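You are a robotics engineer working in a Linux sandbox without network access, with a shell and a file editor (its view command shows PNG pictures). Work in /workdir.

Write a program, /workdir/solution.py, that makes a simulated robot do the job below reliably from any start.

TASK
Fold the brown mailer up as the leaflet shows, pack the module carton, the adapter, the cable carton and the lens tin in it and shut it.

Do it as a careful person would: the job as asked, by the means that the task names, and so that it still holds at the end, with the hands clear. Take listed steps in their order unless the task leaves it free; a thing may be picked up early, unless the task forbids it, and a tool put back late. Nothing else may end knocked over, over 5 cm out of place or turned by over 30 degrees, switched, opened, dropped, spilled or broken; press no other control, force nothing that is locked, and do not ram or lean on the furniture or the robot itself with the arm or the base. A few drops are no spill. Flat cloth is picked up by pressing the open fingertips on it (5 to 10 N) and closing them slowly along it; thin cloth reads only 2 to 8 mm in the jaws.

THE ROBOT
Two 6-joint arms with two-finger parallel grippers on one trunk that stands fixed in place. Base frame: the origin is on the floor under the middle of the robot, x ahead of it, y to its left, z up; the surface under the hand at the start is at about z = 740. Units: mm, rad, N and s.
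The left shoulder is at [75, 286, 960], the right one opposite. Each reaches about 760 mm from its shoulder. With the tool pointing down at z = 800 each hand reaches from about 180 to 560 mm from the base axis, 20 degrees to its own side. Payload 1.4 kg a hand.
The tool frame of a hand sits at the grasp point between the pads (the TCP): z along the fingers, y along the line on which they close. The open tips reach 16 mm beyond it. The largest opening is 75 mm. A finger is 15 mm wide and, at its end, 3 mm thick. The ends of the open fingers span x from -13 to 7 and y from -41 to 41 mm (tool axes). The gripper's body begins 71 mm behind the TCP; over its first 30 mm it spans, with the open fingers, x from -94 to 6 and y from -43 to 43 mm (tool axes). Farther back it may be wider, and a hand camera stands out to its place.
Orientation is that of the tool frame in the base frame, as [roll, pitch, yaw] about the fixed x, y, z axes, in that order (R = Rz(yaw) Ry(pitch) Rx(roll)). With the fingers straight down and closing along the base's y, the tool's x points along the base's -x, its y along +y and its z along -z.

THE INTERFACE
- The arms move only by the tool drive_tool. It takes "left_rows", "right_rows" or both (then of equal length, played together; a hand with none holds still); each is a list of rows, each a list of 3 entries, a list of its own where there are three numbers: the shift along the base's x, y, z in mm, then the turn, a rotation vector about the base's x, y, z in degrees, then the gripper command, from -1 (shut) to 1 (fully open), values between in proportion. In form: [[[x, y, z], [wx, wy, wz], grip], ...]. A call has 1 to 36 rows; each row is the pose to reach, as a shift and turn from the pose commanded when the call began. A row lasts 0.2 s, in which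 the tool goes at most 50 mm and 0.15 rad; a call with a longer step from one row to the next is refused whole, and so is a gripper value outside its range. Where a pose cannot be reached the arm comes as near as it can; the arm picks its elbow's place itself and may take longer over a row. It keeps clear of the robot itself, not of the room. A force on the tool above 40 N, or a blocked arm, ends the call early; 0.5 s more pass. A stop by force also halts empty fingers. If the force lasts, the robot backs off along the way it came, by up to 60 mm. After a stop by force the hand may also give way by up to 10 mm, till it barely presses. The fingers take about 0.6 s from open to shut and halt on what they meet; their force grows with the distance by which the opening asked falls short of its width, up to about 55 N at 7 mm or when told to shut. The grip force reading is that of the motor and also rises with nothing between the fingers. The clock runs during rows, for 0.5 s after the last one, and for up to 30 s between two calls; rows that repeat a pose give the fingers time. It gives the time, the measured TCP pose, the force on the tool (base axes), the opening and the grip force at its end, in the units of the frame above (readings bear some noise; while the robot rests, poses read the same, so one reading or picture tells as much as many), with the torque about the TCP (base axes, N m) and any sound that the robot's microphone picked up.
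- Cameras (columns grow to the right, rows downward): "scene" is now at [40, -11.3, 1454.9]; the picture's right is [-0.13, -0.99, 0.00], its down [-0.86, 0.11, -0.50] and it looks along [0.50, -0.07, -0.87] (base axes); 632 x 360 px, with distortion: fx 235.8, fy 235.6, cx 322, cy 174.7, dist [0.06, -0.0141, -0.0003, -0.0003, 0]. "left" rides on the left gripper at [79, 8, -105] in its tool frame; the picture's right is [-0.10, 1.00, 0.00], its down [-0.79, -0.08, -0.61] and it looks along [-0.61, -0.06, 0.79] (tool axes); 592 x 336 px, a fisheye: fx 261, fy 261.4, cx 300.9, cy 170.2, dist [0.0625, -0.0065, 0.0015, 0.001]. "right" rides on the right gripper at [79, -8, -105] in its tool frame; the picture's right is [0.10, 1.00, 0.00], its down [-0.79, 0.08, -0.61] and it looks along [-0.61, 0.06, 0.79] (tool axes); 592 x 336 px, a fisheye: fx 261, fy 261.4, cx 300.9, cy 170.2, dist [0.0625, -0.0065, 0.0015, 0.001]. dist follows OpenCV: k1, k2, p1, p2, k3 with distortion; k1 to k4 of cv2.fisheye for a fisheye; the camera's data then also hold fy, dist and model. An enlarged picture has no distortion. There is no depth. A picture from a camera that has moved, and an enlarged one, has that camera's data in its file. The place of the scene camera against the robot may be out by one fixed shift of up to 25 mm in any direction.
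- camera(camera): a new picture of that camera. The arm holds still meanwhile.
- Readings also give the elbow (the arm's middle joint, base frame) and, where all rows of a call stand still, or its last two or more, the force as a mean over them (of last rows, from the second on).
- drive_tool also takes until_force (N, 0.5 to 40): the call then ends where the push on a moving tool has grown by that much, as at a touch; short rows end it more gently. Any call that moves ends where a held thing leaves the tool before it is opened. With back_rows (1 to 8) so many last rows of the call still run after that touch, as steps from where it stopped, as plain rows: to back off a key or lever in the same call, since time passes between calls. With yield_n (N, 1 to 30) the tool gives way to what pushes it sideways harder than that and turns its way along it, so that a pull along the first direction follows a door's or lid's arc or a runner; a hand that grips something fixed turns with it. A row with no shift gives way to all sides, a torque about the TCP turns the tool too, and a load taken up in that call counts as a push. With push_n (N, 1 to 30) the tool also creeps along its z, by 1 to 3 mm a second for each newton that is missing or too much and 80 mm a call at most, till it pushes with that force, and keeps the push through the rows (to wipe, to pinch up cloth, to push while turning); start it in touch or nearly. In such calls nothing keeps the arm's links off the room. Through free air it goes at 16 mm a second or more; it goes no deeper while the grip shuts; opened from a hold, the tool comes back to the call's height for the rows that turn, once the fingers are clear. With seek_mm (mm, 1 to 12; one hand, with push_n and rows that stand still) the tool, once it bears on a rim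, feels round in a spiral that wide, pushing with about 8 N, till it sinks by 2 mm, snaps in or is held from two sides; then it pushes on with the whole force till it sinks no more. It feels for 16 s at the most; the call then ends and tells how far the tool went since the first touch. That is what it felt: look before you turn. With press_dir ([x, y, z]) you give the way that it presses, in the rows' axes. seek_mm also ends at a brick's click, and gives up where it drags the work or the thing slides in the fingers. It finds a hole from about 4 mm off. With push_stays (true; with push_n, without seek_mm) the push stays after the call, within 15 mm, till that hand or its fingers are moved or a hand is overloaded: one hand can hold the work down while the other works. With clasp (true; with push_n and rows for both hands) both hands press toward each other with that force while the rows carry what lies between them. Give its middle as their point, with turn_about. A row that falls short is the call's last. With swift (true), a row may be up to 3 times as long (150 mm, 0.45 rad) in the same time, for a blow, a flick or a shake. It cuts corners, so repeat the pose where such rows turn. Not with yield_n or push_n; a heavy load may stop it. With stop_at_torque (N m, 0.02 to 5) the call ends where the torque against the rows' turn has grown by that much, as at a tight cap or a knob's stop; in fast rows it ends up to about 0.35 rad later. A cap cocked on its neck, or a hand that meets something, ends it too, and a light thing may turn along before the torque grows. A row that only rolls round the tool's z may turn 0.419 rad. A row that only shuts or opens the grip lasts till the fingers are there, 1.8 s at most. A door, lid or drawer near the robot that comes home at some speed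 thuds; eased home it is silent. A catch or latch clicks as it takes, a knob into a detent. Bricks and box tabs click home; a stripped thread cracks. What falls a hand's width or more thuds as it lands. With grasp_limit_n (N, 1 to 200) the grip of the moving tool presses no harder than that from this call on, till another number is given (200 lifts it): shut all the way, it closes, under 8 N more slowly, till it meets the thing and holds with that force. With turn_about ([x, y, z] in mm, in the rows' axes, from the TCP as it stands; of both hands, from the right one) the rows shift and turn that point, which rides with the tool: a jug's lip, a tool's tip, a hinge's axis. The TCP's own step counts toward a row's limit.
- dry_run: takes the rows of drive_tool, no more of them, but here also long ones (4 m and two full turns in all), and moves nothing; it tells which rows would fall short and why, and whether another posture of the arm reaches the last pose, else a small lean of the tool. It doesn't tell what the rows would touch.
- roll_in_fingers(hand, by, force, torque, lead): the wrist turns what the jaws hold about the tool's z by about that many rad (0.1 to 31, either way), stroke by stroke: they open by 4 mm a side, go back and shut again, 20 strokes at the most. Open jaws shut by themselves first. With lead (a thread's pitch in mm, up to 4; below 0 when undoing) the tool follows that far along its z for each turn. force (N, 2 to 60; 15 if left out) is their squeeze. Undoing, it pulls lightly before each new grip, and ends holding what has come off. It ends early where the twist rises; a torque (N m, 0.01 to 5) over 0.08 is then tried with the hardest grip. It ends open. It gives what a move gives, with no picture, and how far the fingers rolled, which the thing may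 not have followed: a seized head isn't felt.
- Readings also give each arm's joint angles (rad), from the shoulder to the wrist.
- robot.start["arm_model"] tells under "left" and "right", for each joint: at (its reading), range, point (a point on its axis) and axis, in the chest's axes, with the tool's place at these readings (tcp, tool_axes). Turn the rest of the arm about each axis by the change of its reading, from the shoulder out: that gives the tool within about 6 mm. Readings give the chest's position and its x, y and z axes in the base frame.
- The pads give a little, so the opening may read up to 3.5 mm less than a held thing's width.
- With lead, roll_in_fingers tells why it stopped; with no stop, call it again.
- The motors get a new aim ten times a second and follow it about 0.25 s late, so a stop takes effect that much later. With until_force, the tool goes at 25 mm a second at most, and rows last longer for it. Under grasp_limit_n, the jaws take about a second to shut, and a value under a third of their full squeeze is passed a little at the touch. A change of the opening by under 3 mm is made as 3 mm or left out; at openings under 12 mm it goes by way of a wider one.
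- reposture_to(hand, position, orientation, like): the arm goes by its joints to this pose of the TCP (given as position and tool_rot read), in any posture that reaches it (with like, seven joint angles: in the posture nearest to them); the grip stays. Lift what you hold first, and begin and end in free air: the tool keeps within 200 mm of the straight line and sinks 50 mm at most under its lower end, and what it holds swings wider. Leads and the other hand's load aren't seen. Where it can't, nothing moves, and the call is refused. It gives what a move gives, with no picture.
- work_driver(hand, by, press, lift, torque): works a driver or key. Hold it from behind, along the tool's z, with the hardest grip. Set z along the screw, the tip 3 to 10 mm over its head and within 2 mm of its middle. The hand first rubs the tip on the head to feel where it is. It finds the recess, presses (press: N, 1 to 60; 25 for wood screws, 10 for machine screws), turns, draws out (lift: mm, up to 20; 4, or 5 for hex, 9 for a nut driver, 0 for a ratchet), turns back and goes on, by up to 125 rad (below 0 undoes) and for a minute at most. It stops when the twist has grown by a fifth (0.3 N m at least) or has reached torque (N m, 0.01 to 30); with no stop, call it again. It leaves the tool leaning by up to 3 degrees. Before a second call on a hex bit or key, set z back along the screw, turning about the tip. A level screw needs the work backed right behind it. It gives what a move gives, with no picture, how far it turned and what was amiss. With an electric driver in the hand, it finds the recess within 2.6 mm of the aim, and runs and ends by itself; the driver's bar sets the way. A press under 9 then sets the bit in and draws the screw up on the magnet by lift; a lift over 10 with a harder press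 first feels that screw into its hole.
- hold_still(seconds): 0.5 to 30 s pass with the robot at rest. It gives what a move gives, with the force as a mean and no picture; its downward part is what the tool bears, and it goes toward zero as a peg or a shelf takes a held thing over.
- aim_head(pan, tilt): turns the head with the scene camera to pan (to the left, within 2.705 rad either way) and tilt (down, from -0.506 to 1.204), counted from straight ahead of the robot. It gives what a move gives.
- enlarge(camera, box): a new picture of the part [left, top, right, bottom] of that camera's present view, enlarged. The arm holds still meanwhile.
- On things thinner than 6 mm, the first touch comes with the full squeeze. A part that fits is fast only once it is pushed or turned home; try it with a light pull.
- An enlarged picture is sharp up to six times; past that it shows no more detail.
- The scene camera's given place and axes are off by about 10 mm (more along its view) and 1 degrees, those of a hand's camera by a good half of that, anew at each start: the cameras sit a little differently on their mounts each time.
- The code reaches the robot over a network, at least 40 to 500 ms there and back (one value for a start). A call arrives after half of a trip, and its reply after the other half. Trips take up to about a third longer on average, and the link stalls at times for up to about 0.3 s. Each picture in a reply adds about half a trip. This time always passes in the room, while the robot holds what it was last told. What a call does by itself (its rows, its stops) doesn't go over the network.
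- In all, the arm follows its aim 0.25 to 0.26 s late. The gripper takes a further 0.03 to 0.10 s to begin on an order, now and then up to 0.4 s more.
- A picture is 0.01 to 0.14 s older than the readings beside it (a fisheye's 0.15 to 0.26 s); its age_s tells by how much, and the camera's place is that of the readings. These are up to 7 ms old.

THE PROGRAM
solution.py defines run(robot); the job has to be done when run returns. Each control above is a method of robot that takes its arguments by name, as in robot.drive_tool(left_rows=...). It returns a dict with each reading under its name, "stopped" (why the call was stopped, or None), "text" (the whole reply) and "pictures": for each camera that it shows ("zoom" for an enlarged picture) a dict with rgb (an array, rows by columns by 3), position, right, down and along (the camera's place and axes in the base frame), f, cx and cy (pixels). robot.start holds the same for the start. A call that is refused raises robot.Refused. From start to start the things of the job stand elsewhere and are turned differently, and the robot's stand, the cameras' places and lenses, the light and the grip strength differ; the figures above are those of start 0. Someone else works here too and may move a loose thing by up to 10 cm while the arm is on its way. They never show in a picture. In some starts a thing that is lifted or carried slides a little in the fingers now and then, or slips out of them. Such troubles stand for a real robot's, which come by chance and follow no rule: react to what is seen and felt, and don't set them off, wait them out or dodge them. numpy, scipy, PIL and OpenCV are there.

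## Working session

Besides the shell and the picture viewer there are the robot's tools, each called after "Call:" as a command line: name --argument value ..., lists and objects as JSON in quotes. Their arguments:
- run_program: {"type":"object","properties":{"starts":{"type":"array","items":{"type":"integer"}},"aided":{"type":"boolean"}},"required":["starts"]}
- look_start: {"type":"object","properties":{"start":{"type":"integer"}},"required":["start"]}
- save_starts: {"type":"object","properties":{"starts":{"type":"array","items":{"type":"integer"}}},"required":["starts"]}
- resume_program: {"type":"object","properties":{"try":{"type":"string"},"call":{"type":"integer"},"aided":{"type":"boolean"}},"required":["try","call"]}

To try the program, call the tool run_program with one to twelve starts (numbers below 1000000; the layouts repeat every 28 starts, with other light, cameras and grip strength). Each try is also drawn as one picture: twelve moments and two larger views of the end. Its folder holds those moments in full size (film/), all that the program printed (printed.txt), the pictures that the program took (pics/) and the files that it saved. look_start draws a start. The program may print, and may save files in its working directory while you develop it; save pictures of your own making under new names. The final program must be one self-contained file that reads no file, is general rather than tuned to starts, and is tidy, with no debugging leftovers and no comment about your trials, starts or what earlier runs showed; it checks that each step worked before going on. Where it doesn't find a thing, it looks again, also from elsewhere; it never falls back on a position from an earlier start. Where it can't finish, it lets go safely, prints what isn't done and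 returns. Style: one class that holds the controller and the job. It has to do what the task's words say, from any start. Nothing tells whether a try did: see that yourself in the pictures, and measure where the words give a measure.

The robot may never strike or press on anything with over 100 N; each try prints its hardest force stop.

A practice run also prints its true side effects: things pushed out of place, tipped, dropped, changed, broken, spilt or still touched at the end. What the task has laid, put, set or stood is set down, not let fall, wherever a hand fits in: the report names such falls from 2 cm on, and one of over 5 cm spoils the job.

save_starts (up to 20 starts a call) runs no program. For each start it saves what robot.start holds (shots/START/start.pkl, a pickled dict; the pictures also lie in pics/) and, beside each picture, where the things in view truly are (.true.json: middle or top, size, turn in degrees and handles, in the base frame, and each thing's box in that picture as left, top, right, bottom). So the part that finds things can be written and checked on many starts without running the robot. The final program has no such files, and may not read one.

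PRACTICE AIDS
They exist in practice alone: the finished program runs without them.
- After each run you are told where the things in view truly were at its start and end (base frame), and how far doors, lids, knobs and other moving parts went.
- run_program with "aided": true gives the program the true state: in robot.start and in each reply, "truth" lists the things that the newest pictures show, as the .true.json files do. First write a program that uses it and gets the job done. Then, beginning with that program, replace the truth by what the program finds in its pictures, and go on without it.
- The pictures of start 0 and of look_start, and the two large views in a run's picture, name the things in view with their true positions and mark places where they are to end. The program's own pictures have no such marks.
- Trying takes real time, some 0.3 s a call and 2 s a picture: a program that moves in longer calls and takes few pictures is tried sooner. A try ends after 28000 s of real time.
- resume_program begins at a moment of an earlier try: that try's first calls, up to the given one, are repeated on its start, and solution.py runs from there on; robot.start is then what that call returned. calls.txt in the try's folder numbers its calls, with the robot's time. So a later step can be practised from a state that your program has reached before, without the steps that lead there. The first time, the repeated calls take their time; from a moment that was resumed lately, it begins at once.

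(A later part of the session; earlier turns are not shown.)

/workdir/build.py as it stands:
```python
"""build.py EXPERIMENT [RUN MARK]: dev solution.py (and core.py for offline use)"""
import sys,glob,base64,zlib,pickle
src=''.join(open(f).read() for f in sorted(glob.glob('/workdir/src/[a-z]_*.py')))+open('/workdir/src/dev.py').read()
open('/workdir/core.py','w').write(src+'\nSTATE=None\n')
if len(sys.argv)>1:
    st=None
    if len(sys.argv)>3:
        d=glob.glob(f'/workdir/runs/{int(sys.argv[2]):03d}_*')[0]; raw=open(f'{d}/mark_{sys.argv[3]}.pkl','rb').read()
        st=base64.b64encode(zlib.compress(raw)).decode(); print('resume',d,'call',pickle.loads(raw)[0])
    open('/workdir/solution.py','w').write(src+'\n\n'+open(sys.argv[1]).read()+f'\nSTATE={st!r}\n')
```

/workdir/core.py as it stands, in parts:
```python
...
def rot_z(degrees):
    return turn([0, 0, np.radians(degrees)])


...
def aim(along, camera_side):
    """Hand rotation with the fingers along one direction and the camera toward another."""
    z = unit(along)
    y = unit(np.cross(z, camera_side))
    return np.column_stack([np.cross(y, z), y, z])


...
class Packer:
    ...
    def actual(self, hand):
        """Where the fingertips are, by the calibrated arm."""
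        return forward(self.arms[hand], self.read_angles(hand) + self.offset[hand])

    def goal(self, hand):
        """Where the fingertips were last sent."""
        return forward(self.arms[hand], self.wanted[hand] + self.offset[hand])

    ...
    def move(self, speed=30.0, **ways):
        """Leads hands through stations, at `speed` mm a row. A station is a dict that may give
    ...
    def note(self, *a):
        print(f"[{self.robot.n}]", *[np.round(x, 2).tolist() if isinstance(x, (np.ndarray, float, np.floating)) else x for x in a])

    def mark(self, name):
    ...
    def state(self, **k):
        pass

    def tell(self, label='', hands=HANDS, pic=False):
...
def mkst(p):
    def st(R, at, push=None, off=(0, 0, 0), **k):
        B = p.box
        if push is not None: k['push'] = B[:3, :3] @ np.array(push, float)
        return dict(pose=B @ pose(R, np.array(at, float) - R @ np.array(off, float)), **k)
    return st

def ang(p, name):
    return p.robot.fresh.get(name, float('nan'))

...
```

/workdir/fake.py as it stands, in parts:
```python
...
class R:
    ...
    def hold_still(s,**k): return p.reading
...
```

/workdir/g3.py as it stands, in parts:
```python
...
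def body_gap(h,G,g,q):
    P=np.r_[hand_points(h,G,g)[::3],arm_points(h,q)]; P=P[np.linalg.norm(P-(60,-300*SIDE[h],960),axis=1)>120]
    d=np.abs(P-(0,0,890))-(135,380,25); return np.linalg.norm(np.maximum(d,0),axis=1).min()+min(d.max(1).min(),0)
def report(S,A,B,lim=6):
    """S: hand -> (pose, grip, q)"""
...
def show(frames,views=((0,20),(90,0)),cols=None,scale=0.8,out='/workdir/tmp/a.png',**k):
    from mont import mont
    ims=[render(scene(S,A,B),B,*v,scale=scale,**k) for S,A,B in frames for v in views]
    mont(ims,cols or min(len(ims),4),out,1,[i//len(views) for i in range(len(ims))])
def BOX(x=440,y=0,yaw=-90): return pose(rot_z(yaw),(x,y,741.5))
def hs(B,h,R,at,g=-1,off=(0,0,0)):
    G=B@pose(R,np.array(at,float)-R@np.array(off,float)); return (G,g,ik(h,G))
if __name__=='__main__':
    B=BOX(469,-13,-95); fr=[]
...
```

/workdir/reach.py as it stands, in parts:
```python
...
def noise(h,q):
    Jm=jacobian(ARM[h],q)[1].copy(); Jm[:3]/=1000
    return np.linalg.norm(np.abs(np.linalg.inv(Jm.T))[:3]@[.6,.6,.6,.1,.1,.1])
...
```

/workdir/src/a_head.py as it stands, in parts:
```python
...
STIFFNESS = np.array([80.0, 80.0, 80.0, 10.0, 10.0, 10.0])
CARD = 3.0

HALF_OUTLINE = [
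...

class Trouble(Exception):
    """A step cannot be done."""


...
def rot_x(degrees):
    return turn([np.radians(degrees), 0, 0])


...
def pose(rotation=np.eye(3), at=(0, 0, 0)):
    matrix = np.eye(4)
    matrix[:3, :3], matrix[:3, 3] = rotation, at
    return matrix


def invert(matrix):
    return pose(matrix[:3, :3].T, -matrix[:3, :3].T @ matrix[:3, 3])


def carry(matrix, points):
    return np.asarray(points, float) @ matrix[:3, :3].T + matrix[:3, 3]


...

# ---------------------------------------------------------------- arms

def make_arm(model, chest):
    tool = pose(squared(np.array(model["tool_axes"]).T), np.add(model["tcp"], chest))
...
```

```bash
cd /workdir && cat > x.py <<'E'
def experiment(p):
    st=mkst(p)
    R=aim((-1.0,0,-1),(0,-1,0))
    p.move(right=[st(R,(190,0,90),grip=-1),st(R,(235,0,50)),st(R,(235,0,8)),st(R,(210,0,8))])
    def at(t,r=42):
        c,s=np.cos(np.radians(t)),np.sin(np.radians(t)); lift=np.interp(t,(30,60,110,150),(0,12,8,0))
        return st(R,(156+r*c+4*s,0,lift+r*s-4*c))
    now=20
    for t,wait in [(60,0),(80,0),(80,10),(100,0),(120,0),(140,0),(160,0),(175,0)]:
        p.move(speed=6,right=[at(a) for a in np.linspace(now,t,6)[1:]]); p.tell(f'to {t}',['right'])
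        if wait: p.robot.hold_still(seconds=wait); p.tell('  waited',[])
        now=max(20,t-80); p.move(speed=10,right=[at(a) for a in np.linspace(t,now,6)[1:]]); p.tell(f'   back',[])
    p.robot.hold_still(seconds=10); p.tell('later',[])
    p.mark('end')
E
python3 build.py x.py 18 end && python3 fake.py 2>&1| tail
```

```text
resume /workdir/runs/018_start4 call 53
ok 17
```

Call:
resume_program --try "runs/018_start4" --call 53 --aided true

```text
start 4: the program ran to its end; ended at 174 s after 19 calls; force stops 0; side effects: sample box is still touched; sample box right inner is still touched; picture: runs/019_start4/film.png
truly, at the start (base frame, mm): brown mailer middle [469.0, -13.0, 741.0], turned -95.0 degrees; module carton middle [560.0, 412.0, 752.0], turned -91.0 degrees; brown mailer inside top [473.0, -14.0, 743.0], turned -95.0 degrees; adapter middle [460.0, 298.0, 749.0], turned -128.0 degrees; cable carton middle [516.0, -383.0, 748.0], turned 75.0 degrees; lens tin middle [606.0, -279.0, 750.0], turned -121.0 degrees; brown mailer left front ear middle [395.0, 113.0, 741.0], turned to -0.0 degrees (shut 90.0, open 0.0); brown mailer left inner wall middle [486.0, 177.0, 741.0], turned to 0.0 degrees (shut 90.0, open 0.0); brown mailer left wall top middle [483.0, 146.0, 741.0], turned to 0.0 degrees (shut 90.0, open 0.0); brown mailer left outer wall middle [480.0, 114.0, 741.0], turned to -0.0 degrees (shut 90.0, open 0.0); brown mailer front wall middle [384.0, -6.0, 741.0], turned to 0.0 degrees (shut 90.0, open 0.0); brown mailer left back ear middle [563.0, 98.0, 741.0], turned to 0.0 degrees (shut 90.0, open 0.0); brown mailer back wall middle [554.0, -21.0, 741.0], turned to -0.0 degrees (shut 90.0, open 0.0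); brown mailer right front ear middle [374.0, -125.0, 741.0], turned to -0.0 degrees (shut 90.0, open 0.0); brown mailer left lid wing middle [648.0, 79.0, 741.0], turned to 0.0 degrees (shut 90.0, open 0.0); brown mailer right inner wall middle [451.0, -204.0, 741.0], turned to 0.0 degrees (shut 90.0, open 0.0)
truly, at the end (base frame, mm): brown mailer middle [469.0, -13.0, 741.0], turned -95.0 degrees; module carton middle [560.0, 412.0, 752.0], turned -91.0 degrees; brown mailer inside top [473.0, -14.0, 743.0], turned -95.0 degrees; adapter middle [460.0, 298.0, 749.0], turned -128.0 degrees; cable carton middle [516.0, -383.0, 748.0], turned 75.0 degrees; lens tin middle [606.0, -279.0, 750.0], turned -121.0 degrees; brown mailer right inner wall middle [455.0, -168.0, 782.0], turned to 1.5 degrees (shut 90.0, open 0.0); brown mailer right wall top middle [455.0, -169.0, 750.0], turned to 85.0 degrees (shut 90.0, open 0.0); brown mailer right outer wall middle [457.0, -140.0, 744.0], turned to 4.8 degrees (shut 90.0, open 0.0); brown mailer front wall middle [384.0, -6.0, 742.0], turned to 0.0 degrees (shut 90.0, open 0.0); brown mailer back wall middle [554.0, -21.0, 741.0], turned to 0.0 degrees (shut 90.0, open 0.0); brown mailer right front ear middle [374.0, -125.0, 742.0], turned to 0.0 degrees (shut 90.0, open 0.0); brown mailer right back ear middle [542.0, -140.0, 742.0], turned to 0.0 degrees (shut 90.0, open 0.0); brown mailer left outer wall middle [480.0, 114.0, 741.0], turned to 0.0 degrees (shut 90.0, open 0.0); brown mailer left front ear middle [395.0, 113.0, 742.0], turned to 0.0 degrees (shut 90.0, open 0.0); brown mailer left back ear middle [563.0, 98.0, 742.0], turned to -0.0 degrees (shut 90.0, open 0.0)
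truly, parts that move: brown mailer left front ear turns from 90 (shut) to 0 (open) degrees: -0 at the start, -0 to -0 on the way, 0 at the end; brown mailer left inner wall turns from 90 (shut) to 0 (open) degrees: 0 at the start, 0 to 0 on the way, 0 at the end; brown mailer left wall top turns from 90 (shut) to 0 (open) degrees: 0 at the start, 0 to 0 on the way, 0 at the end; brown mailer left outer wall turns from 90 (shut) to 0 (open) degrees: -0 at the start, -0 to -0 on the way, 0 at the end; brown mailer front wall turns from 90 (shut) to 0 (open) degrees: 0 at the start, 0 to 0 on the way, 0 at the end; brown mailer left back ear turns from 90 (shut) to 0 (open) degrees: 0 at the start, 0 to 0 on the way, -0 at the end; brown mailer back wall turns from 90 (shut) to 0 (open) degrees: -0 at the start, -0 to -0 on the way, 0 at the end; brown mailer right front ear turns from 90 (shut) to 0 (open) degrees: -0 at the start, -0 to -0 on the way, 0 at the end
[55] to 60: rI=4 rO=12 rT=39 box[469.0,-13.0,741.0] -95 t0 | r at[182.5,-3.5,43.0] err[2.1,-3.5,-3.4] F[1,3,-1]
[56]    back: rI=1 rO=4 rT=29 box[469.0,-13.0,741.0] -95 t0
[57] to 80: rI=6 rO=13 rT=48 box[469.0,-13.0,741.0] -95 t0 | r at[172.0,-0.9,48.0] err[4.8,-0.9,-3.1] F[2,1,-1]
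[58]    back: rI=1 rO=4 rT=29 box[469.0,-13.0,741.0] -95 t0
[59] to 80: rI=6 rO=14 rT=48 box[469.0,-13.0,741.0] -95 t0 | r at[171.1,-2.0,47.9] err[3.8,-2.0,-3.2] F[2,2,0]
[60]   waited: rI=6 rO=14 rT=48 box[469.0,-13.0,741.0] -95 t0
[61]    back: rI=1 rO=2 rT=29 box[469.0,-13.0,741.0] -95 t0
[62] to 100: rI=9 rO=14 rT=62 box[469.0,-13.0,741.0] -95 t0 | r at[159.9,-0.9,46.7] err[7.2,-0.9,-4.2] F[3,3,0]
[63]    back: rI=1 rO=4 rT=30 box[469.0,-13.0,741.0] -95 t0
[64] to 120: rI=10 rO=15 rT=83 box[469.0,-13.0,741.0] -95 t0 | r at[146.8,-2.0,39.0] err[8.4,-2.0,-5.4] F[3,-1,2]
[65]    back: rI=1 rO=5 rT=40 box[469.0,-13.0,741.0] -95 t0
[66] to 140: rI=8 rO=9 rT=120 box[469.0,-13.0,741.0] -95 t0 | r at[133.5,0.0,29.4] err[7.1,0.1,-2.7] F[3,-2,3]
[67]    back: rI=1 rO=5 rT=60 box[469.0,-13.0,741.0] -95 t0
[68] to 160: rI=7 rO=4 rT=147 box[469.0,-13.0,741.0] -95 t0 | r at[121.2,0.4,19.0] err[3.3,0.4,0.9] F[3,0,1]
[69]    back: rI=2 rO=5 rT=75 box[469.0,-13.0,741.0] -95 t0
[70] to 175: rI=10 rT=157 box[469.0,-13.0,741.0] -95 t0 | r at[115.3,-1.0,10.8] err[0.8,-1.0,3.2] F[2,-1,3]
[71]    back: rI=2 rO=5 rT=85 box[469.0,-13.0,741.0] -95 t0
[72] later: rI=2 rO=5 rT=85 box[469.0,-13.0,741.0] -95 t0
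MARK end call 72 clock 163.3
real time 65 cpu 1
```

```bash
cd /workdir && cat > x.py <<'E'
def experiment(p):
    st=mkst(p)
    R=aim((-1.0,0,-1),(0,-1,0))
    p.move(right=[st(R,(190,0,90),grip=-1),st(R,(235,0,50)),st(R,(235,0,8)),st(R,(210,0,8))])
    def at(t,r=42):
        c,s=np.cos(np.radians(t)),np.sin(np.radians(t)); lift=np.interp(t,(30,60,110,150),(0,12,8,0))
        return st(R,(156+r*c+4*s,0,lift+r*s-4*c))
    def go(a,b,sp=8): p.move(speed=sp,right=[at(t) for t in np.linspace(a,b,8)[1:]])
    def T(l): print(l,[ang(p,k) for k in('rO','rT','rI')])
    go(20,135); T('135'); go(135,20); T('back')
    go(20,135); T('135'); p.robot.hold_still(seconds=25); T('waited'); go(135,20); T('back')
    for i in range(2): go(20,135,15); T('135'); go(135,20,15); T('back')
    p.move(right=[st(R,(215,0,40)),st(R,(190,0,85)),st(R,(150,0,75)),st(R,(150,0,50))])
    p.move(speed=8,right=[st(R,(180,0,35)),st(R,(195,0,3),push=(0,0,-6))]); T('flat')
    p.move(speed=8,right=[st(R,(180,0,35),push=(0,0,0)),st(R,(150,0,60))]); T('released')
E
python3 build.py x.py 18 end && python3 fake.py 2>&1| tail -1
```

```text
resume /workdir/runs/018_start4 call 53
ok 12
```

Call:
resume_program --try "runs/018_start4" --call 53 --aided true

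```text
start 4: the program ran to its end; ended at 163 s after 13 calls; force stops 0; side effects: sample box is still touched; picture: runs/020_start4/film.png
truly, at the start (base frame, mm): brown mailer middle [469.0, -13.0, 741.0], turned -95.0 degrees; module carton middle [560.0, 412.0, 752.0], turned -91.0 degrees; brown mailer inside top [473.0, -14.0, 743.0], turned -95.0 degrees; adapter middle [460.0, 298.0, 749.0], turned -128.0 degrees; cable carton middle [516.0, -383.0, 748.0], turned 75.0 degrees; lens tin middle [606.0, -279.0, 750.0], turned -121.0 degrees; brown mailer left front ear middle [395.0, 113.0, 741.0], turned to -0.0 degrees (shut 90.0, open 0.0); brown mailer left inner wall middle [486.0, 177.0, 741.0], turned to 0.0 degrees (shut 90.0, open 0.0); brown mailer left wall top middle [483.0, 146.0, 741.0], turned to 0.0 degrees (shut 90.0, open 0.0); brown mailer left outer wall middle [480.0, 114.0, 741.0], turned to -0.0 degrees (shut 90.0, open 0.0); brown mailer front wall middle [384.0, -6.0, 741.0], turned to 0.0 degrees (shut 90.0, open 0.0); brown mailer left back ear middle [563.0, 98.0, 741.0], turned to 0.0 degrees (shut 90.0, open 0.0); brown mailer back wall middle [554.0, -21.0, 741.0], turned to -0.0 degrees (shut 90.0, open 0.0); brown mailer right front ear middle [374.0, -125.0, 741.0], turned to -0.0 degrees (shut 90.0, open 0.0); brown mailer left lid wing middle [648.0, 79.0, 741.0], turned to 0.0 degrees (shut 90.0, open 0.0); brown mailer right inner wall middle [451.0, -204.0, 741.0], turned to 0.0 degrees (shut 90.0, open 0.0)
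truly, at the end (base frame, mm): brown mailer middle [469.0, -13.0, 741.0], turned -95.0 degrees; module carton middle [560.0, 412.0, 752.0], turned -91.0 degrees; brown mailer inside top [473.0, -14.0, 743.0], turned -95.0 degrees; adapter middle [460.0, 298.0, 749.0], turned -128.0 degrees; cable carton middle [516.0, -383.0, 748.0], turned 75.0 degrees; lens tin middle [606.0, -279.0, 750.0], turned -121.0 degrees; brown mailer right inner wall middle [452.0, -201.0, 758.0], turned to -1.6 degrees (shut 90.0, open 0.0); brown mailer right wall top middle [454.0, -172.0, 745.0], turned to 23.5 degrees (shut 90.0, open 0.0); brown mailer right outer wall middle [457.0, -140.0, 742.0], turned to 2.0 degrees (shut 90.0, open 0.0); brown mailer front wall middle [384.0, -6.0, 742.0], turned to 0.0 degrees (shut 90.0, open 0.0); brown mailer back wall middle [554.0, -21.0, 741.0], turned to 0.0 degrees (shut 90.0, open 0.0); brown mailer right front ear middle [374.0, -125.0, 742.0], turned to 0.0 degrees (shut 90.0, open 0.0); brown mailer right back ear middle [542.0, -140.0, 741.0], turned to 0.0 degrees (shut 90.0, open 0.0); brown mailer left outer wall middle [480.0, 114.0, 741.0], turned to 0.0 degrees (shut 90.0, open 0.0); brown mailer left front ear middle [395.0, 113.0, 742.0], turned to 0.0 degrees (shut 90.0, open 0.0); brown mailer left back ear middle [563.0, 98.0, 742.0], turned to -0.0 degrees (shut 90.0, open 0.0)
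truly, parts that move: brown mailer left front ear turns from 90 (shut) to 0 (open) degrees: -0 at the start, -0 to -0 on the way, 0 at the end; brown mailer left inner wall turns from 90 (shut) to 0 (open) degrees: 0 at the start, 0 to 0 on the way, 0 at the end; brown mailer left wall top turns from 90 (shut) to 0 (open) degrees: 0 at the start, 0 to 0 on the way, 0 at the end; brown mailer left outer wall turns from 90 (shut) to 0 (open) degrees: -0 at the start, -0 to -0 on the way, 0 at the end; brown mailer front wall turns from 90 (shut) to 0 (open) degrees: 0 at the start, 0 to 0 on the way, 0 at the end; brown mailer left back ear turns from 90 (shut) to 0 (open) degrees: 0 at the start, 0 to 0 on the way, -0 at the end; brown mailer back wall turns from 90 (shut) to 0 (open) degrees: -0 at the start, -0 to -0 on the way, 0 at the end; brown mailer right front ear turns from 90 (shut) to 0 (open) degrees: -0 at the start, -0 to -0 on the way, 0 at the end
135 [12.8, 108.2, 9.5]
back [5.0, 53.6, 1.4]
135 [7.6, 114.8, 7.6]
waited [7.6, 116.7, 7.6]
back [5.0, 68.7, 1.4]
135 [6.0, 118.5, 6.3]
back [5.0, 69.0, 1.4]
135 [5.3, 117.2, 5.9]
back [5.0, 69.0, 1.5]
flat [-0.0, 2.9, -3.1]
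released [2.0, 23.5, -1.6]
real time 53 cpu 1
```

```bash
cd /workdir && python3 - <<'E'
s=open('x.py').read()
s=s[:s.index("    go(20,135); T('135'); go")]+'''    for waits in ([3],[7],[20],[30,30],[30,30,30]):
        go(20,135,12)
        for w in waits: p.robot.hold_still(seconds=w)
        T(f'waited {sum(waits)}'); go(135,20,12); T('back')
    p.robot.hold_still(seconds=30); T('later')
'''
open('x.py','w').write(s)
E
python3 build.py x.py 18 end
```

```text
resume /workdir/runs/018_start4 call 53
```

Call:
resume_program --try "runs/018_start4" --call 53 --aided true

```text
start 4: the program ran to its end; ended at 355 s after 20 calls; force stops 0; side effects: sample box is still touched; picture: runs/021_start4/film.png
truly, at the start (base frame, mm): brown mailer middle [469.0, -13.0, 741.0], turned -95.0 degrees; module carton middle [560.0, 412.0, 752.0], turned -91.0 degrees; brown mailer inside top [473.0, -14.0, 743.0], turned -95.0 degrees; adapter middle [460.0, 298.0, 749.0], turned -128.0 degrees; cable carton middle [516.0, -383.0, 748.0], turned 75.0 degrees; lens tin middle [606.0, -279.0, 750.0], turned -121.0 degrees; brown mailer left front ear middle [395.0, 113.0, 741.0], turned to -0.0 degrees (shut 90.0, open 0.0); brown mailer left inner wall middle [486.0, 177.0, 741.0], turned to 0.0 degrees (shut 90.0, open 0.0); brown mailer left wall top middle [483.0, 146.0, 741.0], turned to 0.0 degrees (shut 90.0, open 0.0); brown mailer left outer wall middle [480.0, 114.0, 741.0], turned to -0.0 degrees (shut 90.0, open 0.0); brown mailer front wall middle [384.0, -6.0, 741.0], turned to 0.0 degrees (shut 90.0, open 0.0); brown mailer left back ear middle [563.0, 98.0, 741.0], turned to 0.0 degrees (shut 90.0, open 0.0); brown mailer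 back wall middle [554.0, -21.0, 741.0], turned to -0.0 degrees (shut 90.0, open 0.0); brown mailer right front ear middle [374.0, -125.0, 741.0], turned to -0.0 degrees (shut 90.0, open 0.0); brown mailer left lid wing middle [648.0, 79.0, 741.0], turned to 0.0 degrees (shut 90.0, open 0.0); brown mailer right inner wall middle [451.0, -204.0, 741.0], turned to 0.0 degrees (shut 90.0, open 0.0)
truly, at the end (base frame, mm): brown mailer middle [469.0, -13.0, 741.0], turned -95.0 degrees; module carton middle [560.0, 412.0, 752.0], turned -91.0 degrees; brown mailer inside top [473.0, -14.0, 743.0], turned -95.0 degrees; adapter middle [460.0, 298.0, 749.0], turned -128.0 degrees; cable carton middle [516.0, -383.0, 748.0], turned 75.0 degrees; lens tin middle [606.0, -279.0, 750.0], turned -121.0 degrees; brown mailer right inner wall middle [454.0, -177.0, 780.0], turned to 1.4 degrees (shut 90.0, open 0.0); brown mailer right wall top middle [455.0, -170.0, 749.0], turned to 70.7 degrees (shut 90.0, open 0.0); brown mailer right outer wall middle [457.0, -140.0, 744.0], turned to 4.5 degrees (shut 90.0, open 0.0); brown mailer front wall middle [384.0, -6.0, 742.0], turned to 0.0 degrees (shut 90.0, open 0.0); brown mailer back wall middle [554.0, -21.0, 741.0], turned to 0.0 degrees (shut 90.0, open 0.0); brown mailer right front ear middle [374.0, -125.0, 742.0], turned to 0.0 degrees (shut 90.0, open 0.0); brown mailer right back ear middle [542.0, -140.0, 742.0], turned to 0.0 degrees (shut 90.0, open 0.0); brown mailer left outer wall middle [480.0, 114.0, 741.0], turned to 0.0 degrees (shut 90.0, open 0.0); brown mailer left front ear middle [395.0, 113.0, 742.0], turned to 0.0 degrees (shut 90.0, open 0.0); brown mailer left back ear middle [563.0, 98.0,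 742.0], turned to -0.0 degrees (shut 90.0, open 0.0)
truly, parts that move: brown mailer left front ear turns from 90 (shut) to 0 (open) degrees: -0 at the start, -0 to -0 on the way, 0 at the end; brown mailer left inner wall turns from 90 (shut) to 0 (open) degrees: 0 at the start, 0 to 0 on the way, 0 at the end; brown mailer left wall top turns from 90 (shut) to 0 (open) degrees: 0 at the start, 0 to 0 on the way, 0 at the end; brown mailer left outer wall turns from 90 (shut) to 0 (open) degrees: -0 at the start, -0 to -0 on the way, 0 at the end; brown mailer front wall turns from 90 (shut) to 0 (open) degrees: 0 at the start, 0 to 0 on the way, 0 at the end; brown mailer left back ear turns from 90 (shut) to 0 (open) degrees: 0 at the start, 0 to 0 on the way, -0 at the end; brown mailer back wall turns from 90 (shut) to 0 (open) degrees: -0 at the start, -0 to -0 on the way, 0 at the end; brown mailer right front ear turns from 90 (shut) to 0 (open) degrees: -0 at the start, -0 to -0 on the way, 0 at the end
waited 3 [10.8, 110.1, 8.8]
back [4.5, 61.4, 1.4]
waited 7 [6.0, 116.9, 6.7]
back [4.5, 68.5, 1.4]
waited 20 [5.9, 117.0, 5.9]
back [4.5, 68.9, 1.4]
waited 60 [3.9, 119.6, 6.2]
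back [4.5, 70.6, 1.5]
waited 90 [4.6, 119.8, 5.9]
back [4.5, 70.7, 1.4]
later [4.5, 70.7, 1.4]
real time 212 cpu 1
```

```bash
cd /workdir && python3 build.py && cat > t1.py <<'E'
from g3 import *
from reach import noise
def test(name,A,l,r,xs=(420,450,480)):
    print(name)
    for x in xs:
        B=BOX(x); S={}
        if l: S['left']=hs(B,'left',*l)
        if r: S['right']=hs(B,'right',*r)
        print('  ',x,report(S,A,B,3),*[f"| {np.round(q,1)} n{noise(h,q):.0f} b{body_gap(h,G,g,q):.0f}" for h,(G,g,q) in S.items() if q is not None])
    return S,A,B
if __name__=='__main__':
    hold=(aim((0.7,0.1,-1),(0,-1,0)),(-45,15,4),-1)
    fr=[test('front lift',{},hold,(aim((0,0.2,-1),(1,0,0)),(72,-114,0),0.3,(0,-25,0))),
    test('front end',dict(F=152),hold,(aim((0,0.2,-1),(1,0,0)),(72,-17,24),0.3,(0,-25,0))),
    test('wing lift',dict(F=90),(aim((0.5,0.1,-1),(0,-1,0)),(-20,10,4),-1),(aim((-0.35,0.2,-1),(0,-1,0)),(136,170,0),-0.4,(0,11,0))),
    test('wing lift 0',dict(F=90),None,(aim((-0.35,0,-1),(0,-1,0)),(136,170,0),-0.4,(0,11,0))),
    test('wing lift oblique',dict(F=90),None,(rot_z(-32)@aim((-0.35,0,-1),(0,-1,0)),(128,150,0),-0.4,(0,11,0)))]
    show(fr[:3])
E
python3 t1.py
```

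```text
front lift
   420  l:floor=0.4(z-0)  r:F=-1.2(z-0) table=-8.8  hands 91 | [0.4 0.8 1.7 0.3 1.  0.5] n7 b89 | [ 1.   0.6  2.1  0.3  1.7 -0.6] n7 b79
   450  l:floor=0.4(z0)  r:F=-1.2(z0) table=-8.8  hands 91 | [0.3 0.9 1.5 0.4 1.  0.4] n7 b82 | [ 0.9  0.6  2.   0.4  1.7 -0.7] n7 b104
   480  l:floor=0.4(z0)  r:F=-1.2(z0) table=-8.8  hands 91 | [0.3 1.  1.3 0.5 1.  0.4] n8 b75 | [ 0.8  0.7  2.   0.4  1.7 -0.7] n7 b100
front end
   420  l:floor=0.4(z-0)  r:F=0.4(z0)  hands 38 | [0.4 0.8 1.7 0.3 1.  0.5] n7 b89 | [ 0.8  0.7  1.8  0.5  1.7 -0.8] n7 b99
   450  l:floor=0.4(z0)  r:F=0.4(z0)  hands 38 | [0.3 0.9 1.5 0.4 1.  0.4] n7 b82 | [ 0.7  0.7  1.7  0.6  1.7 -0.9] n8 b93
   480  l:floor=0.4(z0)  r:F=0.4(z0)  hands 38 | [0.3 1.  1.3 0.5 1.  0.4] n8 b75 | [ 0.7  0.8  1.6  0.6  1.7 -0.9] n8 b87
wing lift
   420  l:floor=0.7(z-0)  r:rW=-1.4(z0) table=-7.9  hands 165 | [0.5 0.9 1.6 0.4 1.2 0.5] n7 b86 | [0.2 1.4 0.6 1.  1.3 0.2] n23 b54
   450  l:floor=0.7(z0)  r:NOIK rW=-1.4(z0) table=-7.9  | [0.4 0.9 1.4 0.5 1.2 0.5] n8 b79
   480  l:floor=0.7(z0)  r:NOIK rW=-1.4(z0) table=-7.9  | [0.4 1.1 1.2 0.6 1.2 0.5] n9 b70
wing lift 0
   420  r:NOIK rW=-1.0(z0) table=-6.9 
   450  r:NOIK rW=-1.0(z0) table=-6.9 
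   480  r:NOIK rW=-1.0(z0) table=-6.9 
wing lift oblique
   420  r:rW=-0.9(z0) table=-6.9  | [0.2 1.2 1.  0.8 1.3 0.8] n11 b68
   450  r:rW=-0.9(z0) table=-6.9  | [0.2 1.4 0.5 1.  1.3 0.8] n26 b52
   480  r:NOIK rW=-0.9(z0) table=-6.9 
```

```bash
cd /workdir && python3 - <<'E'
s=open('src/a_head.py').read()
s=s.replace('''

class Trouble(''','''Crease = namedtuple("Crease", "origin out up")


class Trouble(''')
s=s.replace('''

# ---------------------------------------------------------------- arms''','''

def lean(degrees, toward, camera_side=(0, -1, 0)):
    """Hand rotation with the fingers off plumb, pointing to a bearing counted from v toward -u."""
    return aim(rot_z(toward) @ rot_x(degrees) @ (0, 0, -1), camera_side)


def swung(crease, degrees):
    """Direction from a crease along its panel at that fold, and the way the panel moves there."""
    c, s = np.cos(np.radians(degrees)), np.sin(np.radians(degrees))
    out, up = np.array(crease.out, float), np.array(crease.up, float)
    return c * out + s * up, c * up - s * out


def pad_tip(rotation, grip, side):
    """The end of the pad of that finger which is on the given side, in the hand's frame."""
    return np.array([0, np.sign(rotation[:, 1] @ side) * (grip + 1) * OPENING / 4, 0])


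# ---------------------------------------------------------------- arms''',1)
s=s.replace("CARD = 3.0\n","OPENING = 76.0\nCARD = 3.0\n")
open('src/a_head.py','w').write(s)
E
cat > src/c_fold.py <<'E'

    # ------------------------------------------------------------ working on the mailer

    def at(self, rotation, point, part=(0, 0, 0), push=None, **more):
        """A station in the mailer's frame that brings a part of the hand to a point."""
        if push is not None:
            more["push"] = self.box[:3, :3] @ push
        return dict(pose=self.box @ pose(rotation, np.subtract(point, rotation @ part)), **more)

    def where(self, hand, part=(0, 0, 0)):
        return carry(invert(self.box) @ self.actual(hand), part)

    def on_arc(self, rotation, crease, degrees, radius, part=(0, 0, 0), inward=0, onward=0, **more):
        """A station on a panel's outer face, pushing toward the crease and on round it."""
        along, normal = swung(crease, degrees)
        return self.at(rotation, crease.origin + radius * along - CARD / 2 * normal, part,
                       onward * normal - inward * along, **more)

    def fold_felt(self, hand, crease, part=(0, 0, 0)):
        """How far a panel is folded whose outer face the hand bears on."""
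        arm = self.where(hand, part) - crease.origin
        out, up = arm @ crease.out, arm @ crease.up
        return (np.degrees(np.arctan2(up, out) + CARD / 2 / np.hypot(up, out)) + 90) % 360 - 90

    def hold(self, hand, rotation, point, force, grip=-1):
        """Presses the card to the table."""
        point = np.array([*point, 3.5])
        self.move(**{hand: [self.at(rotation, point + (0, 0, 45), grip=grip), self.at(rotation, point + (0, 0, 10))]})
        self.move(speed=6, **{hand: [self.at(rotation, point), dict(push=(0, 0, -force))]})

    def let_go(self, hand, height=40):
        self.move(speed=10, **{hand: [dict(push=(0, 0, 0)), dict(pose=pose(at=(0, 0, height)) @ self.goal(hand))]})

    def meet_edge(self, hand, rotation, grip, edge, out, force):
        """Sets a pad on the table beside a flat panel and pushes it against the panel's edge."""
        part, edge, out = pad_tip(rotation, grip, out), np.array([*edge, -1.0]), np.array(out, float)
        self.move(**{hand: [self.at(rotation, edge + 11 * out + (0, 0, 35), part, grip=grip),
                            self.at(rotation, edge + 11 * out + (0, 0, 10), part)]})
        self.move(speed=3, **{hand: [self.at(rotation, edge + 11 * out, part, (0, 0, -1.5)),
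                                     self.at(rotation, edge, part),
                                     self.at(rotation, edge, part, -force * out - (0, 0, 1.5))]})
        return part

    def press_fold(self, hand, crease, degrees, part=(0, 0, 0), limit=12, seconds=6):
        """Bears on a panel until it is folded that far, and gives the crease time to set."""
        normal = self.box[:3, :3] @ swung(crease, degrees)[1]
        for _ in range(5):
            short = degrees - self.fold_felt(hand, crease, part)
            self.note('   short', short, self.push[hand] @ normal)
            if short < 3 or self.push[hand] @ normal > limit:
                break
            self.move(speed=3, **{hand: [dict(push=self.push[hand] + normal * min(0.16 * short, 2.5))]})
        self.reading = self.robot.hold_still(seconds=seconds)
        return self.fold_felt(hand, crease, part)
E
cat > x.py <<'E'
def experiment(p):
    B=p.box
    # floor lift
    p.hold('left',lean(30,-60,(-1,0,0)),(-10,78),16); p.tell('hold',['left'])
    R=lean(18,0,(1,0,0)); back=Crease(np.array([35,56.5,0]),(0,-1,0),(0,0,1))
    part=p.meet_edge('right',R,0.3,(35,-113.8),(0,-1,0),3.5); p.tell('edge',['right'])
    for t,r,n,f in [(3,170,3.5,0.5),(8,170,3.5,1),(16,169,3,1.5),(30,168,2.5,1.5),(45,166,2,1.5),(60,162,1,1.5)]:
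        p.state(B=0); p.move(speed=5 if t<10 else 9,right=[p.on_arc(R,back,t,r,part,n,f)]); p.tell(f'to {t}',['right'])
    p.robot.hold_still(seconds=5)
    p.move(speed=10,right=[p.on_arc(R,back,t,r,part) for t,r in[(45,165),(30,170),(22,185)]]); p.tell('down',[])
    p.let_go('left',50); p.tell('free',[]); p.mark('vee')
    p.move(right=[p.at(R,(72,-150,70),part)])
    RL=lean(30,-80)
    p.move(left=[p.at(RL,(-45,40,75)),p.at(RL,(-45,22,40))])
    p.move(speed=6,left=[p.at(RL,(-45,17,20)),p.at(RL,(-45,15,3.5)),dict(push=(0,0,-22))]); p.state(B=35); p.tell('floor down',['left']); p.mark('floor')
    front=Crease(np.array([72,-56.5,0]),(0,-1,0),(0,0,1))
    part=p.meet_edge('right',R,0.3,(72,-113.8),(0,-1,0),5.5); p.tell('edge',['right'])
    for t,r,n,f in [(6,57,5.5,1),(14,57,5.5,2.5),(24,57,5.5,3.5),(40,57,4,3.5),(60,52,2,3.5),(85,45,0,4),(105,44,0,4),(125,44,0,4),(150,44,0,4)]:
        p.state(F=t); p.move(speed=4,right=[p.on_arc(R,front,t,r,part,n,f)]); p.tell(f'to {t} felt {p.fold_felt("right",front,part):.0f}',['right'])
    print('felt',p.press_fold('right',front,152,part)); p.tell('set',[])
    p.move(speed=8,right=[p.on_arc(R,front,t,r,part) for t,r in[(125,46),(100,48),(70,55),(65,85)]]); p.state(F=90); p.tell('done',[]); p.mark('front')
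E
python3 build.py x.py 16 edge && python3 fake.py v 2>&1| tail -42
```

```text
resume /workdir/runs/016_start4 call 35
0 l19 [ 0.6  0.9  1.5  0.4  1.4 -1. ]  l: r: hands 366 cmd 367 body 79
1 l8 [ 0.6  0.9  1.5  0.3  1.4 -1. ]  l:B=-1.3(z0) table=1.7  r: hands 371 cmd 402 body 68
2 r16 [ 1.   0.6  2.   0.4  1.8 -0.7]  l:B=-1.3(z0) table=1.7  r: hands 76 cmd 40 body 68
3 r12 [ 0.9  0.6  2.   0.4  1.8 -0.7]  l:B=-1.3(z0) table=1.7  r:F=-0.0(z0) table=-0.4  hands 74 cmd 12 body 68
4 r3 [ 0.9  0.6  2.   0.4  1.8 -0.7]  l:B=-1.3(z0) table=1.7  r: hands 68 cmd 9 body 68
5 r4 [ 0.9  0.6  1.9  0.5  1.8 -0.7]  l:B=-1.3(z0) table=1.7  r: hands 60 cmd 18 body 68
6 r3 [ 0.9  0.5  1.9  0.5  1.8 -0.7]  l:B=-1.3(z0) table=1.7  r: hands 45 cmd 24 body 68
7 r5 [ 0.9  0.5  1.8  0.7  1.8 -0.8]  l:B=-1.3(z0) table=1.7  r: hands 27 cmd 4 body 68
8 r5 [ 0.8  0.5  1.6  0.8  1.8 -0.8]  l:B=-1.3(z0) table=1.7  r: hands 2 cmd 1 body 68
9 r5 [ 0.8  0.6  1.4  0.9  1.8 -0.9]  l:B=-1.3(z0) table=1.7  r: hands 1 cmd 4 body 68
10 r13 [ 0.9  0.5  1.9  0.6  1.8 -0.7]  l:B=-1.3(z0) table=1.7  r: hands 45 cmd 40 body 68
11 l9 [ 0.6  0.8  1.4  0.5  1.4 -1. ]  l: r: hands 60 cmd 65 body 88
12 r2 [ 1.   0.3  2.1  0.6  1.8 -0.7]  l: r: hands 103 cmd 107 body 81
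13 l18 [0.4 0.8 1.5 0.6 1.2 0.5]  l: r: hands 82 cmd 82 body 81
14 l15 [0.4 0.9 1.6 0.4 1.2 0.5]  l:floor=0.1(z0)  r: hands 92 cmd 134 body 74
15 r3 [ 0.9  0.5  2.1  0.3  1.8 -0.8]  l:floor=0.1(z0)  r: hands 77 cmd 102 body 74
16 r13 [ 0.9  0.6  2.1  0.3  1.8 -0.8]  l:floor=0.1(z0)  r:F=-0.0(z0) table=-0.4  hands 76 cmd 86 body 74
17 r3 [ 0.9  0.5  2.1  0.3  1.8 -0.8]  l:floor=0.1(z0)  r:F=0.0(z0)  hands 75 cmd 95 body 74
18 r3 [ 0.9  0.5  2.1  0.3  1.8 -0.8]  l:floor=0.1(z0)  r:F=-0.0(z0)  hands 74 cmd 101 body 74
19 r3 [ 0.9  0.5  2.1  0.4  1.8 -0.8]  l:floor=0.1(z0)  r:F=-0.0(z0)  hands 72 cmd 102 body 74
20 r5 [ 0.8  0.5  2.   0.4  1.8 -0.8]  l:floor=0.1(z0)  r:F=-0.0(z0)  hands 68 cmd 102 body 74
21 r6 [ 0.8  0.5  2.   0.5  1.8 -0.8]  l:floor=0.1(z0)  r:F=-0.9(z-4)  hands 57 cmd 99 body 74
22 r6 [ 0.8  0.5  1.9  0.5  1.8 -0.9]  l:floor=0.1(z0)  r:F=-0.0(z0)  hands 45 cmd 91 body 74
23 r5 [ 0.7  0.6  1.9  0.5  1.8 -0.9]  l:floor=0.1(z0)  r:F=-0.0(z0)  hands 39 cmd 88 body 74
24 r5 [ 0.7  0.6  1.8  0.5  1.8 -0.9]  l:floor=0.1(z0)  r:F=-0.0(z-0)  hands 34 cmd 85 body 74
25 r6 [ 0.7  0.7  1.8  0.5  1.8 -1. ]  l:floor=0.1(z0)  r:F=-0.0(z0)  hands 28 cmd 82 body 74
[0]    short 1.99 4.0
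felt 150.0061419814367
26 r15 [ 0.8  0.4  2.   0.6  1.8 -0.8]  l:floor=0.1(z0)  r: hands 79 cmd 117 body 74
ok 27
```

```bash
cd /workdir && sed -i 's/lean(30,-60,(-1,0,0)),(-10,78)/lean(42,-75,(-1,0,0)),(-25,76)/; s/np.array(\[35,56.5,0\])/np.array([55,56.5,0])/; s/(35,-113.8)/(55,-113.8)/' x.py && python3 build.py x.py 16 edge && python3 fake.py v pic:3,9,25 2>&1| head -12
```

```text
resume /workdir/runs/016_start4 call 35
0 l19 [ 0.5  0.8  1.6  0.2  1.1 -1. ]  l: r: hands 402 cmd 402 body 86
1 l8 [ 0.5  0.9  1.6  0.2  1.1 -1. ]  l:B=-1.5(z-1) table=0.5  r: hands 407 cmd 449 body 75
2 r16 [ 0.9  0.5  2.1  0.4  1.8 -0.7]  l:B=-1.5(z-1) table=0.5  r: hands 87 cmd 55 body 75
3 r12 [ 0.9  0.6  2.   0.3  1.8 -0.8]  l:B=-1.5(z-1) table=0.5  r:F=-0.0(z-0) table=-0.4  hands 78 cmd 32 body 75
4 r3 [ 0.9  0.6  2.   0.4  1.8 -0.8]  l:B=-1.5(z-1) table=0.5  r: hands 76 cmd 45 body 75
5 r4 [ 0.9  0.5  2.   0.4  1.8 -0.8]  l:B=-1.5(z-1) table=0.5  r: hands 72 cmd 58 body 75
6 r3 [ 0.9  0.5  2.   0.5  1.8 -0.8]  l:B=-1.5(z-1) table=0.5  r: hands 61 cmd 72 body 75
7 r5 [ 0.9  0.4  1.9  0.6  1.8 -0.8]  l:B=-1.5(z-1) table=0.5  r: hands 52 cmd 64 body 75
8 r5 [ 0.8  0.4  1.7  0.8  1.8 -0.9]  l:B=-1.5(z-1) table=0.5  r: hands 56 cmd 63 body 75
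9 r5 [ 0.7  0.5  1.5  0.9  1.8 -0.9]  l:B=-1.5(z-1) table=0.5  r: hands 48 cmd 69 body 75
10 r13 [ 0.9  0.4  2.   0.6  1.8 -0.7]  l:B=-1.5(z-1) table=0.5  r: hands 72 cmd 88 body 75
11 l9 [ 0.5  0.8  1.6  0.3  1.1 -1. ]  l: r: hands 76 cmd 81 body 94
```

View /workdir/tmp/a.png

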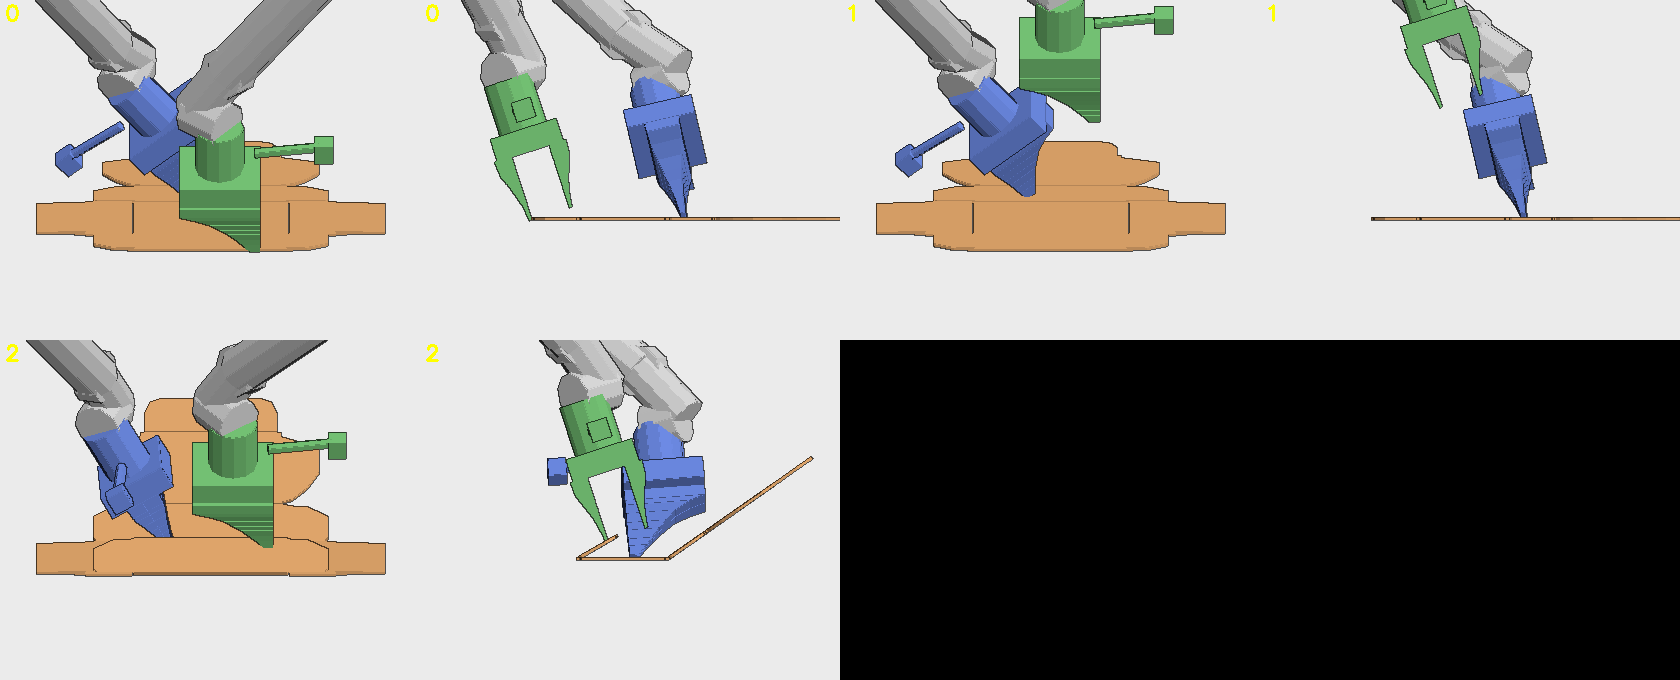

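```bash
cd /workdir && sed -i 's/lean(42,-75,/lean(42,-83,/; s/(60,162,1,1.5)/(56,163,1,1.5)/' x.py && python3 build.py x.py 16 edge && python3 fake.py 2>&1| tail -3
```

```text
resume /workdir/runs/016_start4 call 35
[0]    short 1.99 4.0
felt 150.00614198143583
ok 27
```

Call:
resume_program --try "runs/016_start4" --call 35 --aided true

```text
start 4: the program ran to its end; ended at 113 s after 22 calls; force stops 1, the hardest at 40 N; side effects: sample box is still touched; picture: runs/022_start4/film.png
truly, at the start (base frame, mm): brown mailer middle [469.0, -13.0, 741.0], turned -95.0 degrees; module carton middle [560.0, 412.0, 752.0], turned -91.0 degrees; brown mailer inside top [473.0, -14.0, 743.0], turned -95.0 degrees; adapter middle [460.0, 298.0, 749.0], turned -128.0 degrees; cable carton middle [516.0, -383.0, 748.0], turned 75.0 degrees; lens tin middle [606.0, -279.0, 750.0], turned -121.0 degrees; brown mailer left front ear middle [395.0, 113.0, 741.0], turned to -0.0 degrees (shut 90.0, open 0.0); brown mailer left inner wall middle [486.0, 177.0, 741.0], turned to 0.0 degrees (shut 90.0, open 0.0); brown mailer left wall top middle [483.0, 146.0, 741.0], turned to 0.0 degrees (shut 90.0, open 0.0); brown mailer left outer wall middle [480.0, 114.0, 741.0], turned to -0.0 degrees (shut 90.0, open 0.0); brown mailer front wall middle [384.0, -6.0, 741.0], turned to 0.0 degrees (shut 90.0, open 0.0); brown mailer left back ear middle [563.0, 98.0, 741.0], turned to 0.0 degrees (shut 90.0, open 0.0); brown mailer back wall middle [554.0, -21.0, 741.0], turned to -0.0 degrees (shut 90.0, open 0.0); brown mailer right front ear middle [374.0, -125.0, 741.0], turned to -0.0 degrees (shut 90.0, open 0.0); brown mailer left lid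 wing middle [648.0, 79.0, 741.0], turned to 0.0 degrees (shut 90.0, open 0.0); brown mailer right inner wall middle [451.0, -204.0, 741.0], turned to 0.0 degrees (shut 90.0, open 0.0)
truly, at the end (base frame, mm): brown mailer middle [418.0, -16.0, 741.0], turned -88.0 degrees; module carton middle [560.0, 412.0, 752.0], turned -91.0 degrees; brown mailer inside top [422.0, -16.0, 743.0], turned -88.0 degrees; adapter middle [460.0, 298.0, 749.0], turned -128.0 degrees; cable carton middle [516.0, -383.0, 748.0], turned 75.0 degrees; lens tin middle [606.0, -279.0, 750.0], turned -121.0 degrees; brown mailer right front ear middle [338.0, -138.0, 747.0], turned to 0.0 degrees (shut 90.0, open 0.0); brown mailer left outer wall middle [414.0, 112.0, 742.0], turned to 0.9 degrees (shut 90.0, open 0.0); brown mailer back wall middle [502.0, -13.0, 753.0], turned to 22.6 degrees (shut 90.0, open 0.0); brown mailer front wall middle [333.0, -18.0, 747.0], turned to 10.7 degrees (shut 90.0, open 0.0); brown mailer left back ear middle [497.0, 106.0, 752.0], turned to 0.1 degrees (shut 90.0, open 0.0); brown mailer left wall top middle [413.0, 144.0, 742.0], turned to -0.1 degrees (shut 90.0, open 0.0); brown mailer right outer wall middle [422.0, -143.0, 742.0], turned to 0.3 degrees (shut 90.0, open 0.0); brown mailer left front ear middle [331.0, 102.0, 747.0], turned to 0.0 degrees (shut 90.0, open 0.0); brown mailer right wall top middle [423.0, -176.0, 742.0], turned to -0.1 degrees (shut 90.0, open 0.0); brown mailer left inner wall middle [413.0, 176.0, 743.0], turned to 0.1 degrees (shut 90.0, open 0.0)
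truly, parts that move: brown mailer left front ear turns from 90 (shut) to 0 (open) degrees: -0 at the start, -0 to -0 on the way, 0 at the end; brown mailer left inner wall turns from 90 (shut) to 0 (open) degrees: 0 at the start, 0 to 0.1 on the way, 0.1 at the end; brown mailer left wall top turns from 90 (shut) to 0 (open) degrees: 0 at the start, -0.1 to 0 on the way, -0.1 at the end; brown mailer left outer wall turns from 90 (shut) to 0 (open) degrees: -0 at the start, -0 to 2.7 on the way, 0.9 at the end; brown mailer front wall turns from 90 (shut) to 0 (open) degrees: 0 at the start, -0.1 to 24.9 on the way, 10.7 at the end; brown mailer left back ear turns from 90 (shut) to 0 (open) degrees: 0 at the start, 0 to 0.1 on the way, 0.1 at the end; brown mailer back wall turns from 90 (shut) to 0 (open) degrees: -0 at the start, -0 to 51.6 on the way, 22.6 at the end; brown mailer right front ear turns from 90 (shut) to 0 (open) degrees: -0 at the start, -0 to -0 on the way, 0 at the end
4,-6,-2]
[45] to 56: B=52 F=5 lO=2 rO=2 box[438.0,-15.0,786.0] -90 t52 | r at[57.2,-17.4,140.8] err[2.2,-5.0,-1.2] F[3,-5,0]
[47] down: B=24 F=1 lO=3 rO=2 box[421.0,-15.0,764.0] -90 t24
[48] free: B=24 F=1 lO=1 rO=1 box[421.0,-15.0,765.0] -90 t24
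MARK vee call 48 clock 92.7
[51] floor down: B=23 F=1 lO=1 box[415.0,-15.0,741.0] -90 t0 | l at[-47.4,12.9,-0.5] err[-2.4,-2.1,-4.0] F[-3,-3,24]
MARK floor call 51 clock 101.7
[53] edge: B=23 F=2 lO=1 rO=1 box[415.0,-15.0,741.0] -90 t0 | r at[70.5,-87.8,4.9] err[-1.5,2.5,-1.8] F[6,-7,0]
[54] to 6 felt 6: B=23 F=8 lO=1 rO=1 box[416.0,-15.0,741.0] -90 t0 | r at[71.2,-86.8,12.0] err[-0.8,3.0,-0.1] F[-2,-3,-3]
[55] to 14 felt 14: B=23 F=15 lO=1 rO=1 box[416.0,-15.0,741.0] -90 t0 | r at[71.6,-85.2,19.0] err[-0.5,3.5,-1.0] F[0,-5,-4]
[56] to 24 felt 28: B=23 F=25 box[418.0,-16.0,741.0] -88 t0 | r at[73.2,-78.9,30.2] err[1.2,6.8,0.7] F[-4,0,-6]
Traceback (most recent call last):
  File "solution.py", line 663, in run
    experiment(p)
    ~~~~~~~~~~^^^
  File "solution.py", line 711, in experiment
    p.state(F=t); p.move(speed=4,right=[p.on_arc(R,front,t,r,part,n,f)]); p.tell(f'to {t} felt {p.fold_felt("right",front,part):.0f}',['right'])
                  ~~~~~~^^^^^^^^^^^^^^^^^^^^^^^^^^^^^^^^^^^^^^^^^^^^^^^^
  File "solution.py", line 393, in move
    self.send(asked)
    ~~~~~~~~~^^^^^^^
  File "solution.py", line 410, in send
    raise Trouble("a move was cut short: " + self.reading["text"])
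<run_path>.Trouble: a move was cut short: clock: 112.4
left_position: [433.1, 38.1, 757.0]
left_tool_rot: [-2.63, 0.021, -3.08]
left_force: [1.4, -0.5, -0.4]
left_moment: [-0.12, -0.03, 0.04]
left_finger_gap: 0.0
left_gripper_force: 0.1
left_joint angles: [0.41, 0.89, 0.0, 1.566, 0.417, 1.129, 0.525]
left_elbow: [266.0, 210.1, 1125.9]
right_position: [342.3, -88.8, 798.3]
right_tool_rot: [-2.843, -0.042, -1.51]
right_force: [1.0, 0.5, 1.0]
right_moment: [-0.02, -0.01, -0.02]
right_finger_gap: 48.7
right_gripper_force: 0.2
right_joint angles: [0.843, 0.482, 0.0, 2.047, 0.424, 1.808, -0.817]
right_elbow: [155.0, -194.0, 1193.9]
right joints allow a turn about the tool's z of: [2.967, -1.222]
chest position: [0.1, 0.0, 960.3]
chest axes: [[1.0, 0.0, 0.0], [0.0, 1.0, 0.0], [0.0, 0.0, 1.0]]
head pan, tilt: [-0.002, 1.0]
stops so far: 1, the hardest at 40 N
stopped in row 5 (left hand): the force on the tool passed its limit at 40 N (the readings are from after the stop); the commanded pose is now the measured one

real time 52 cpu 1
```

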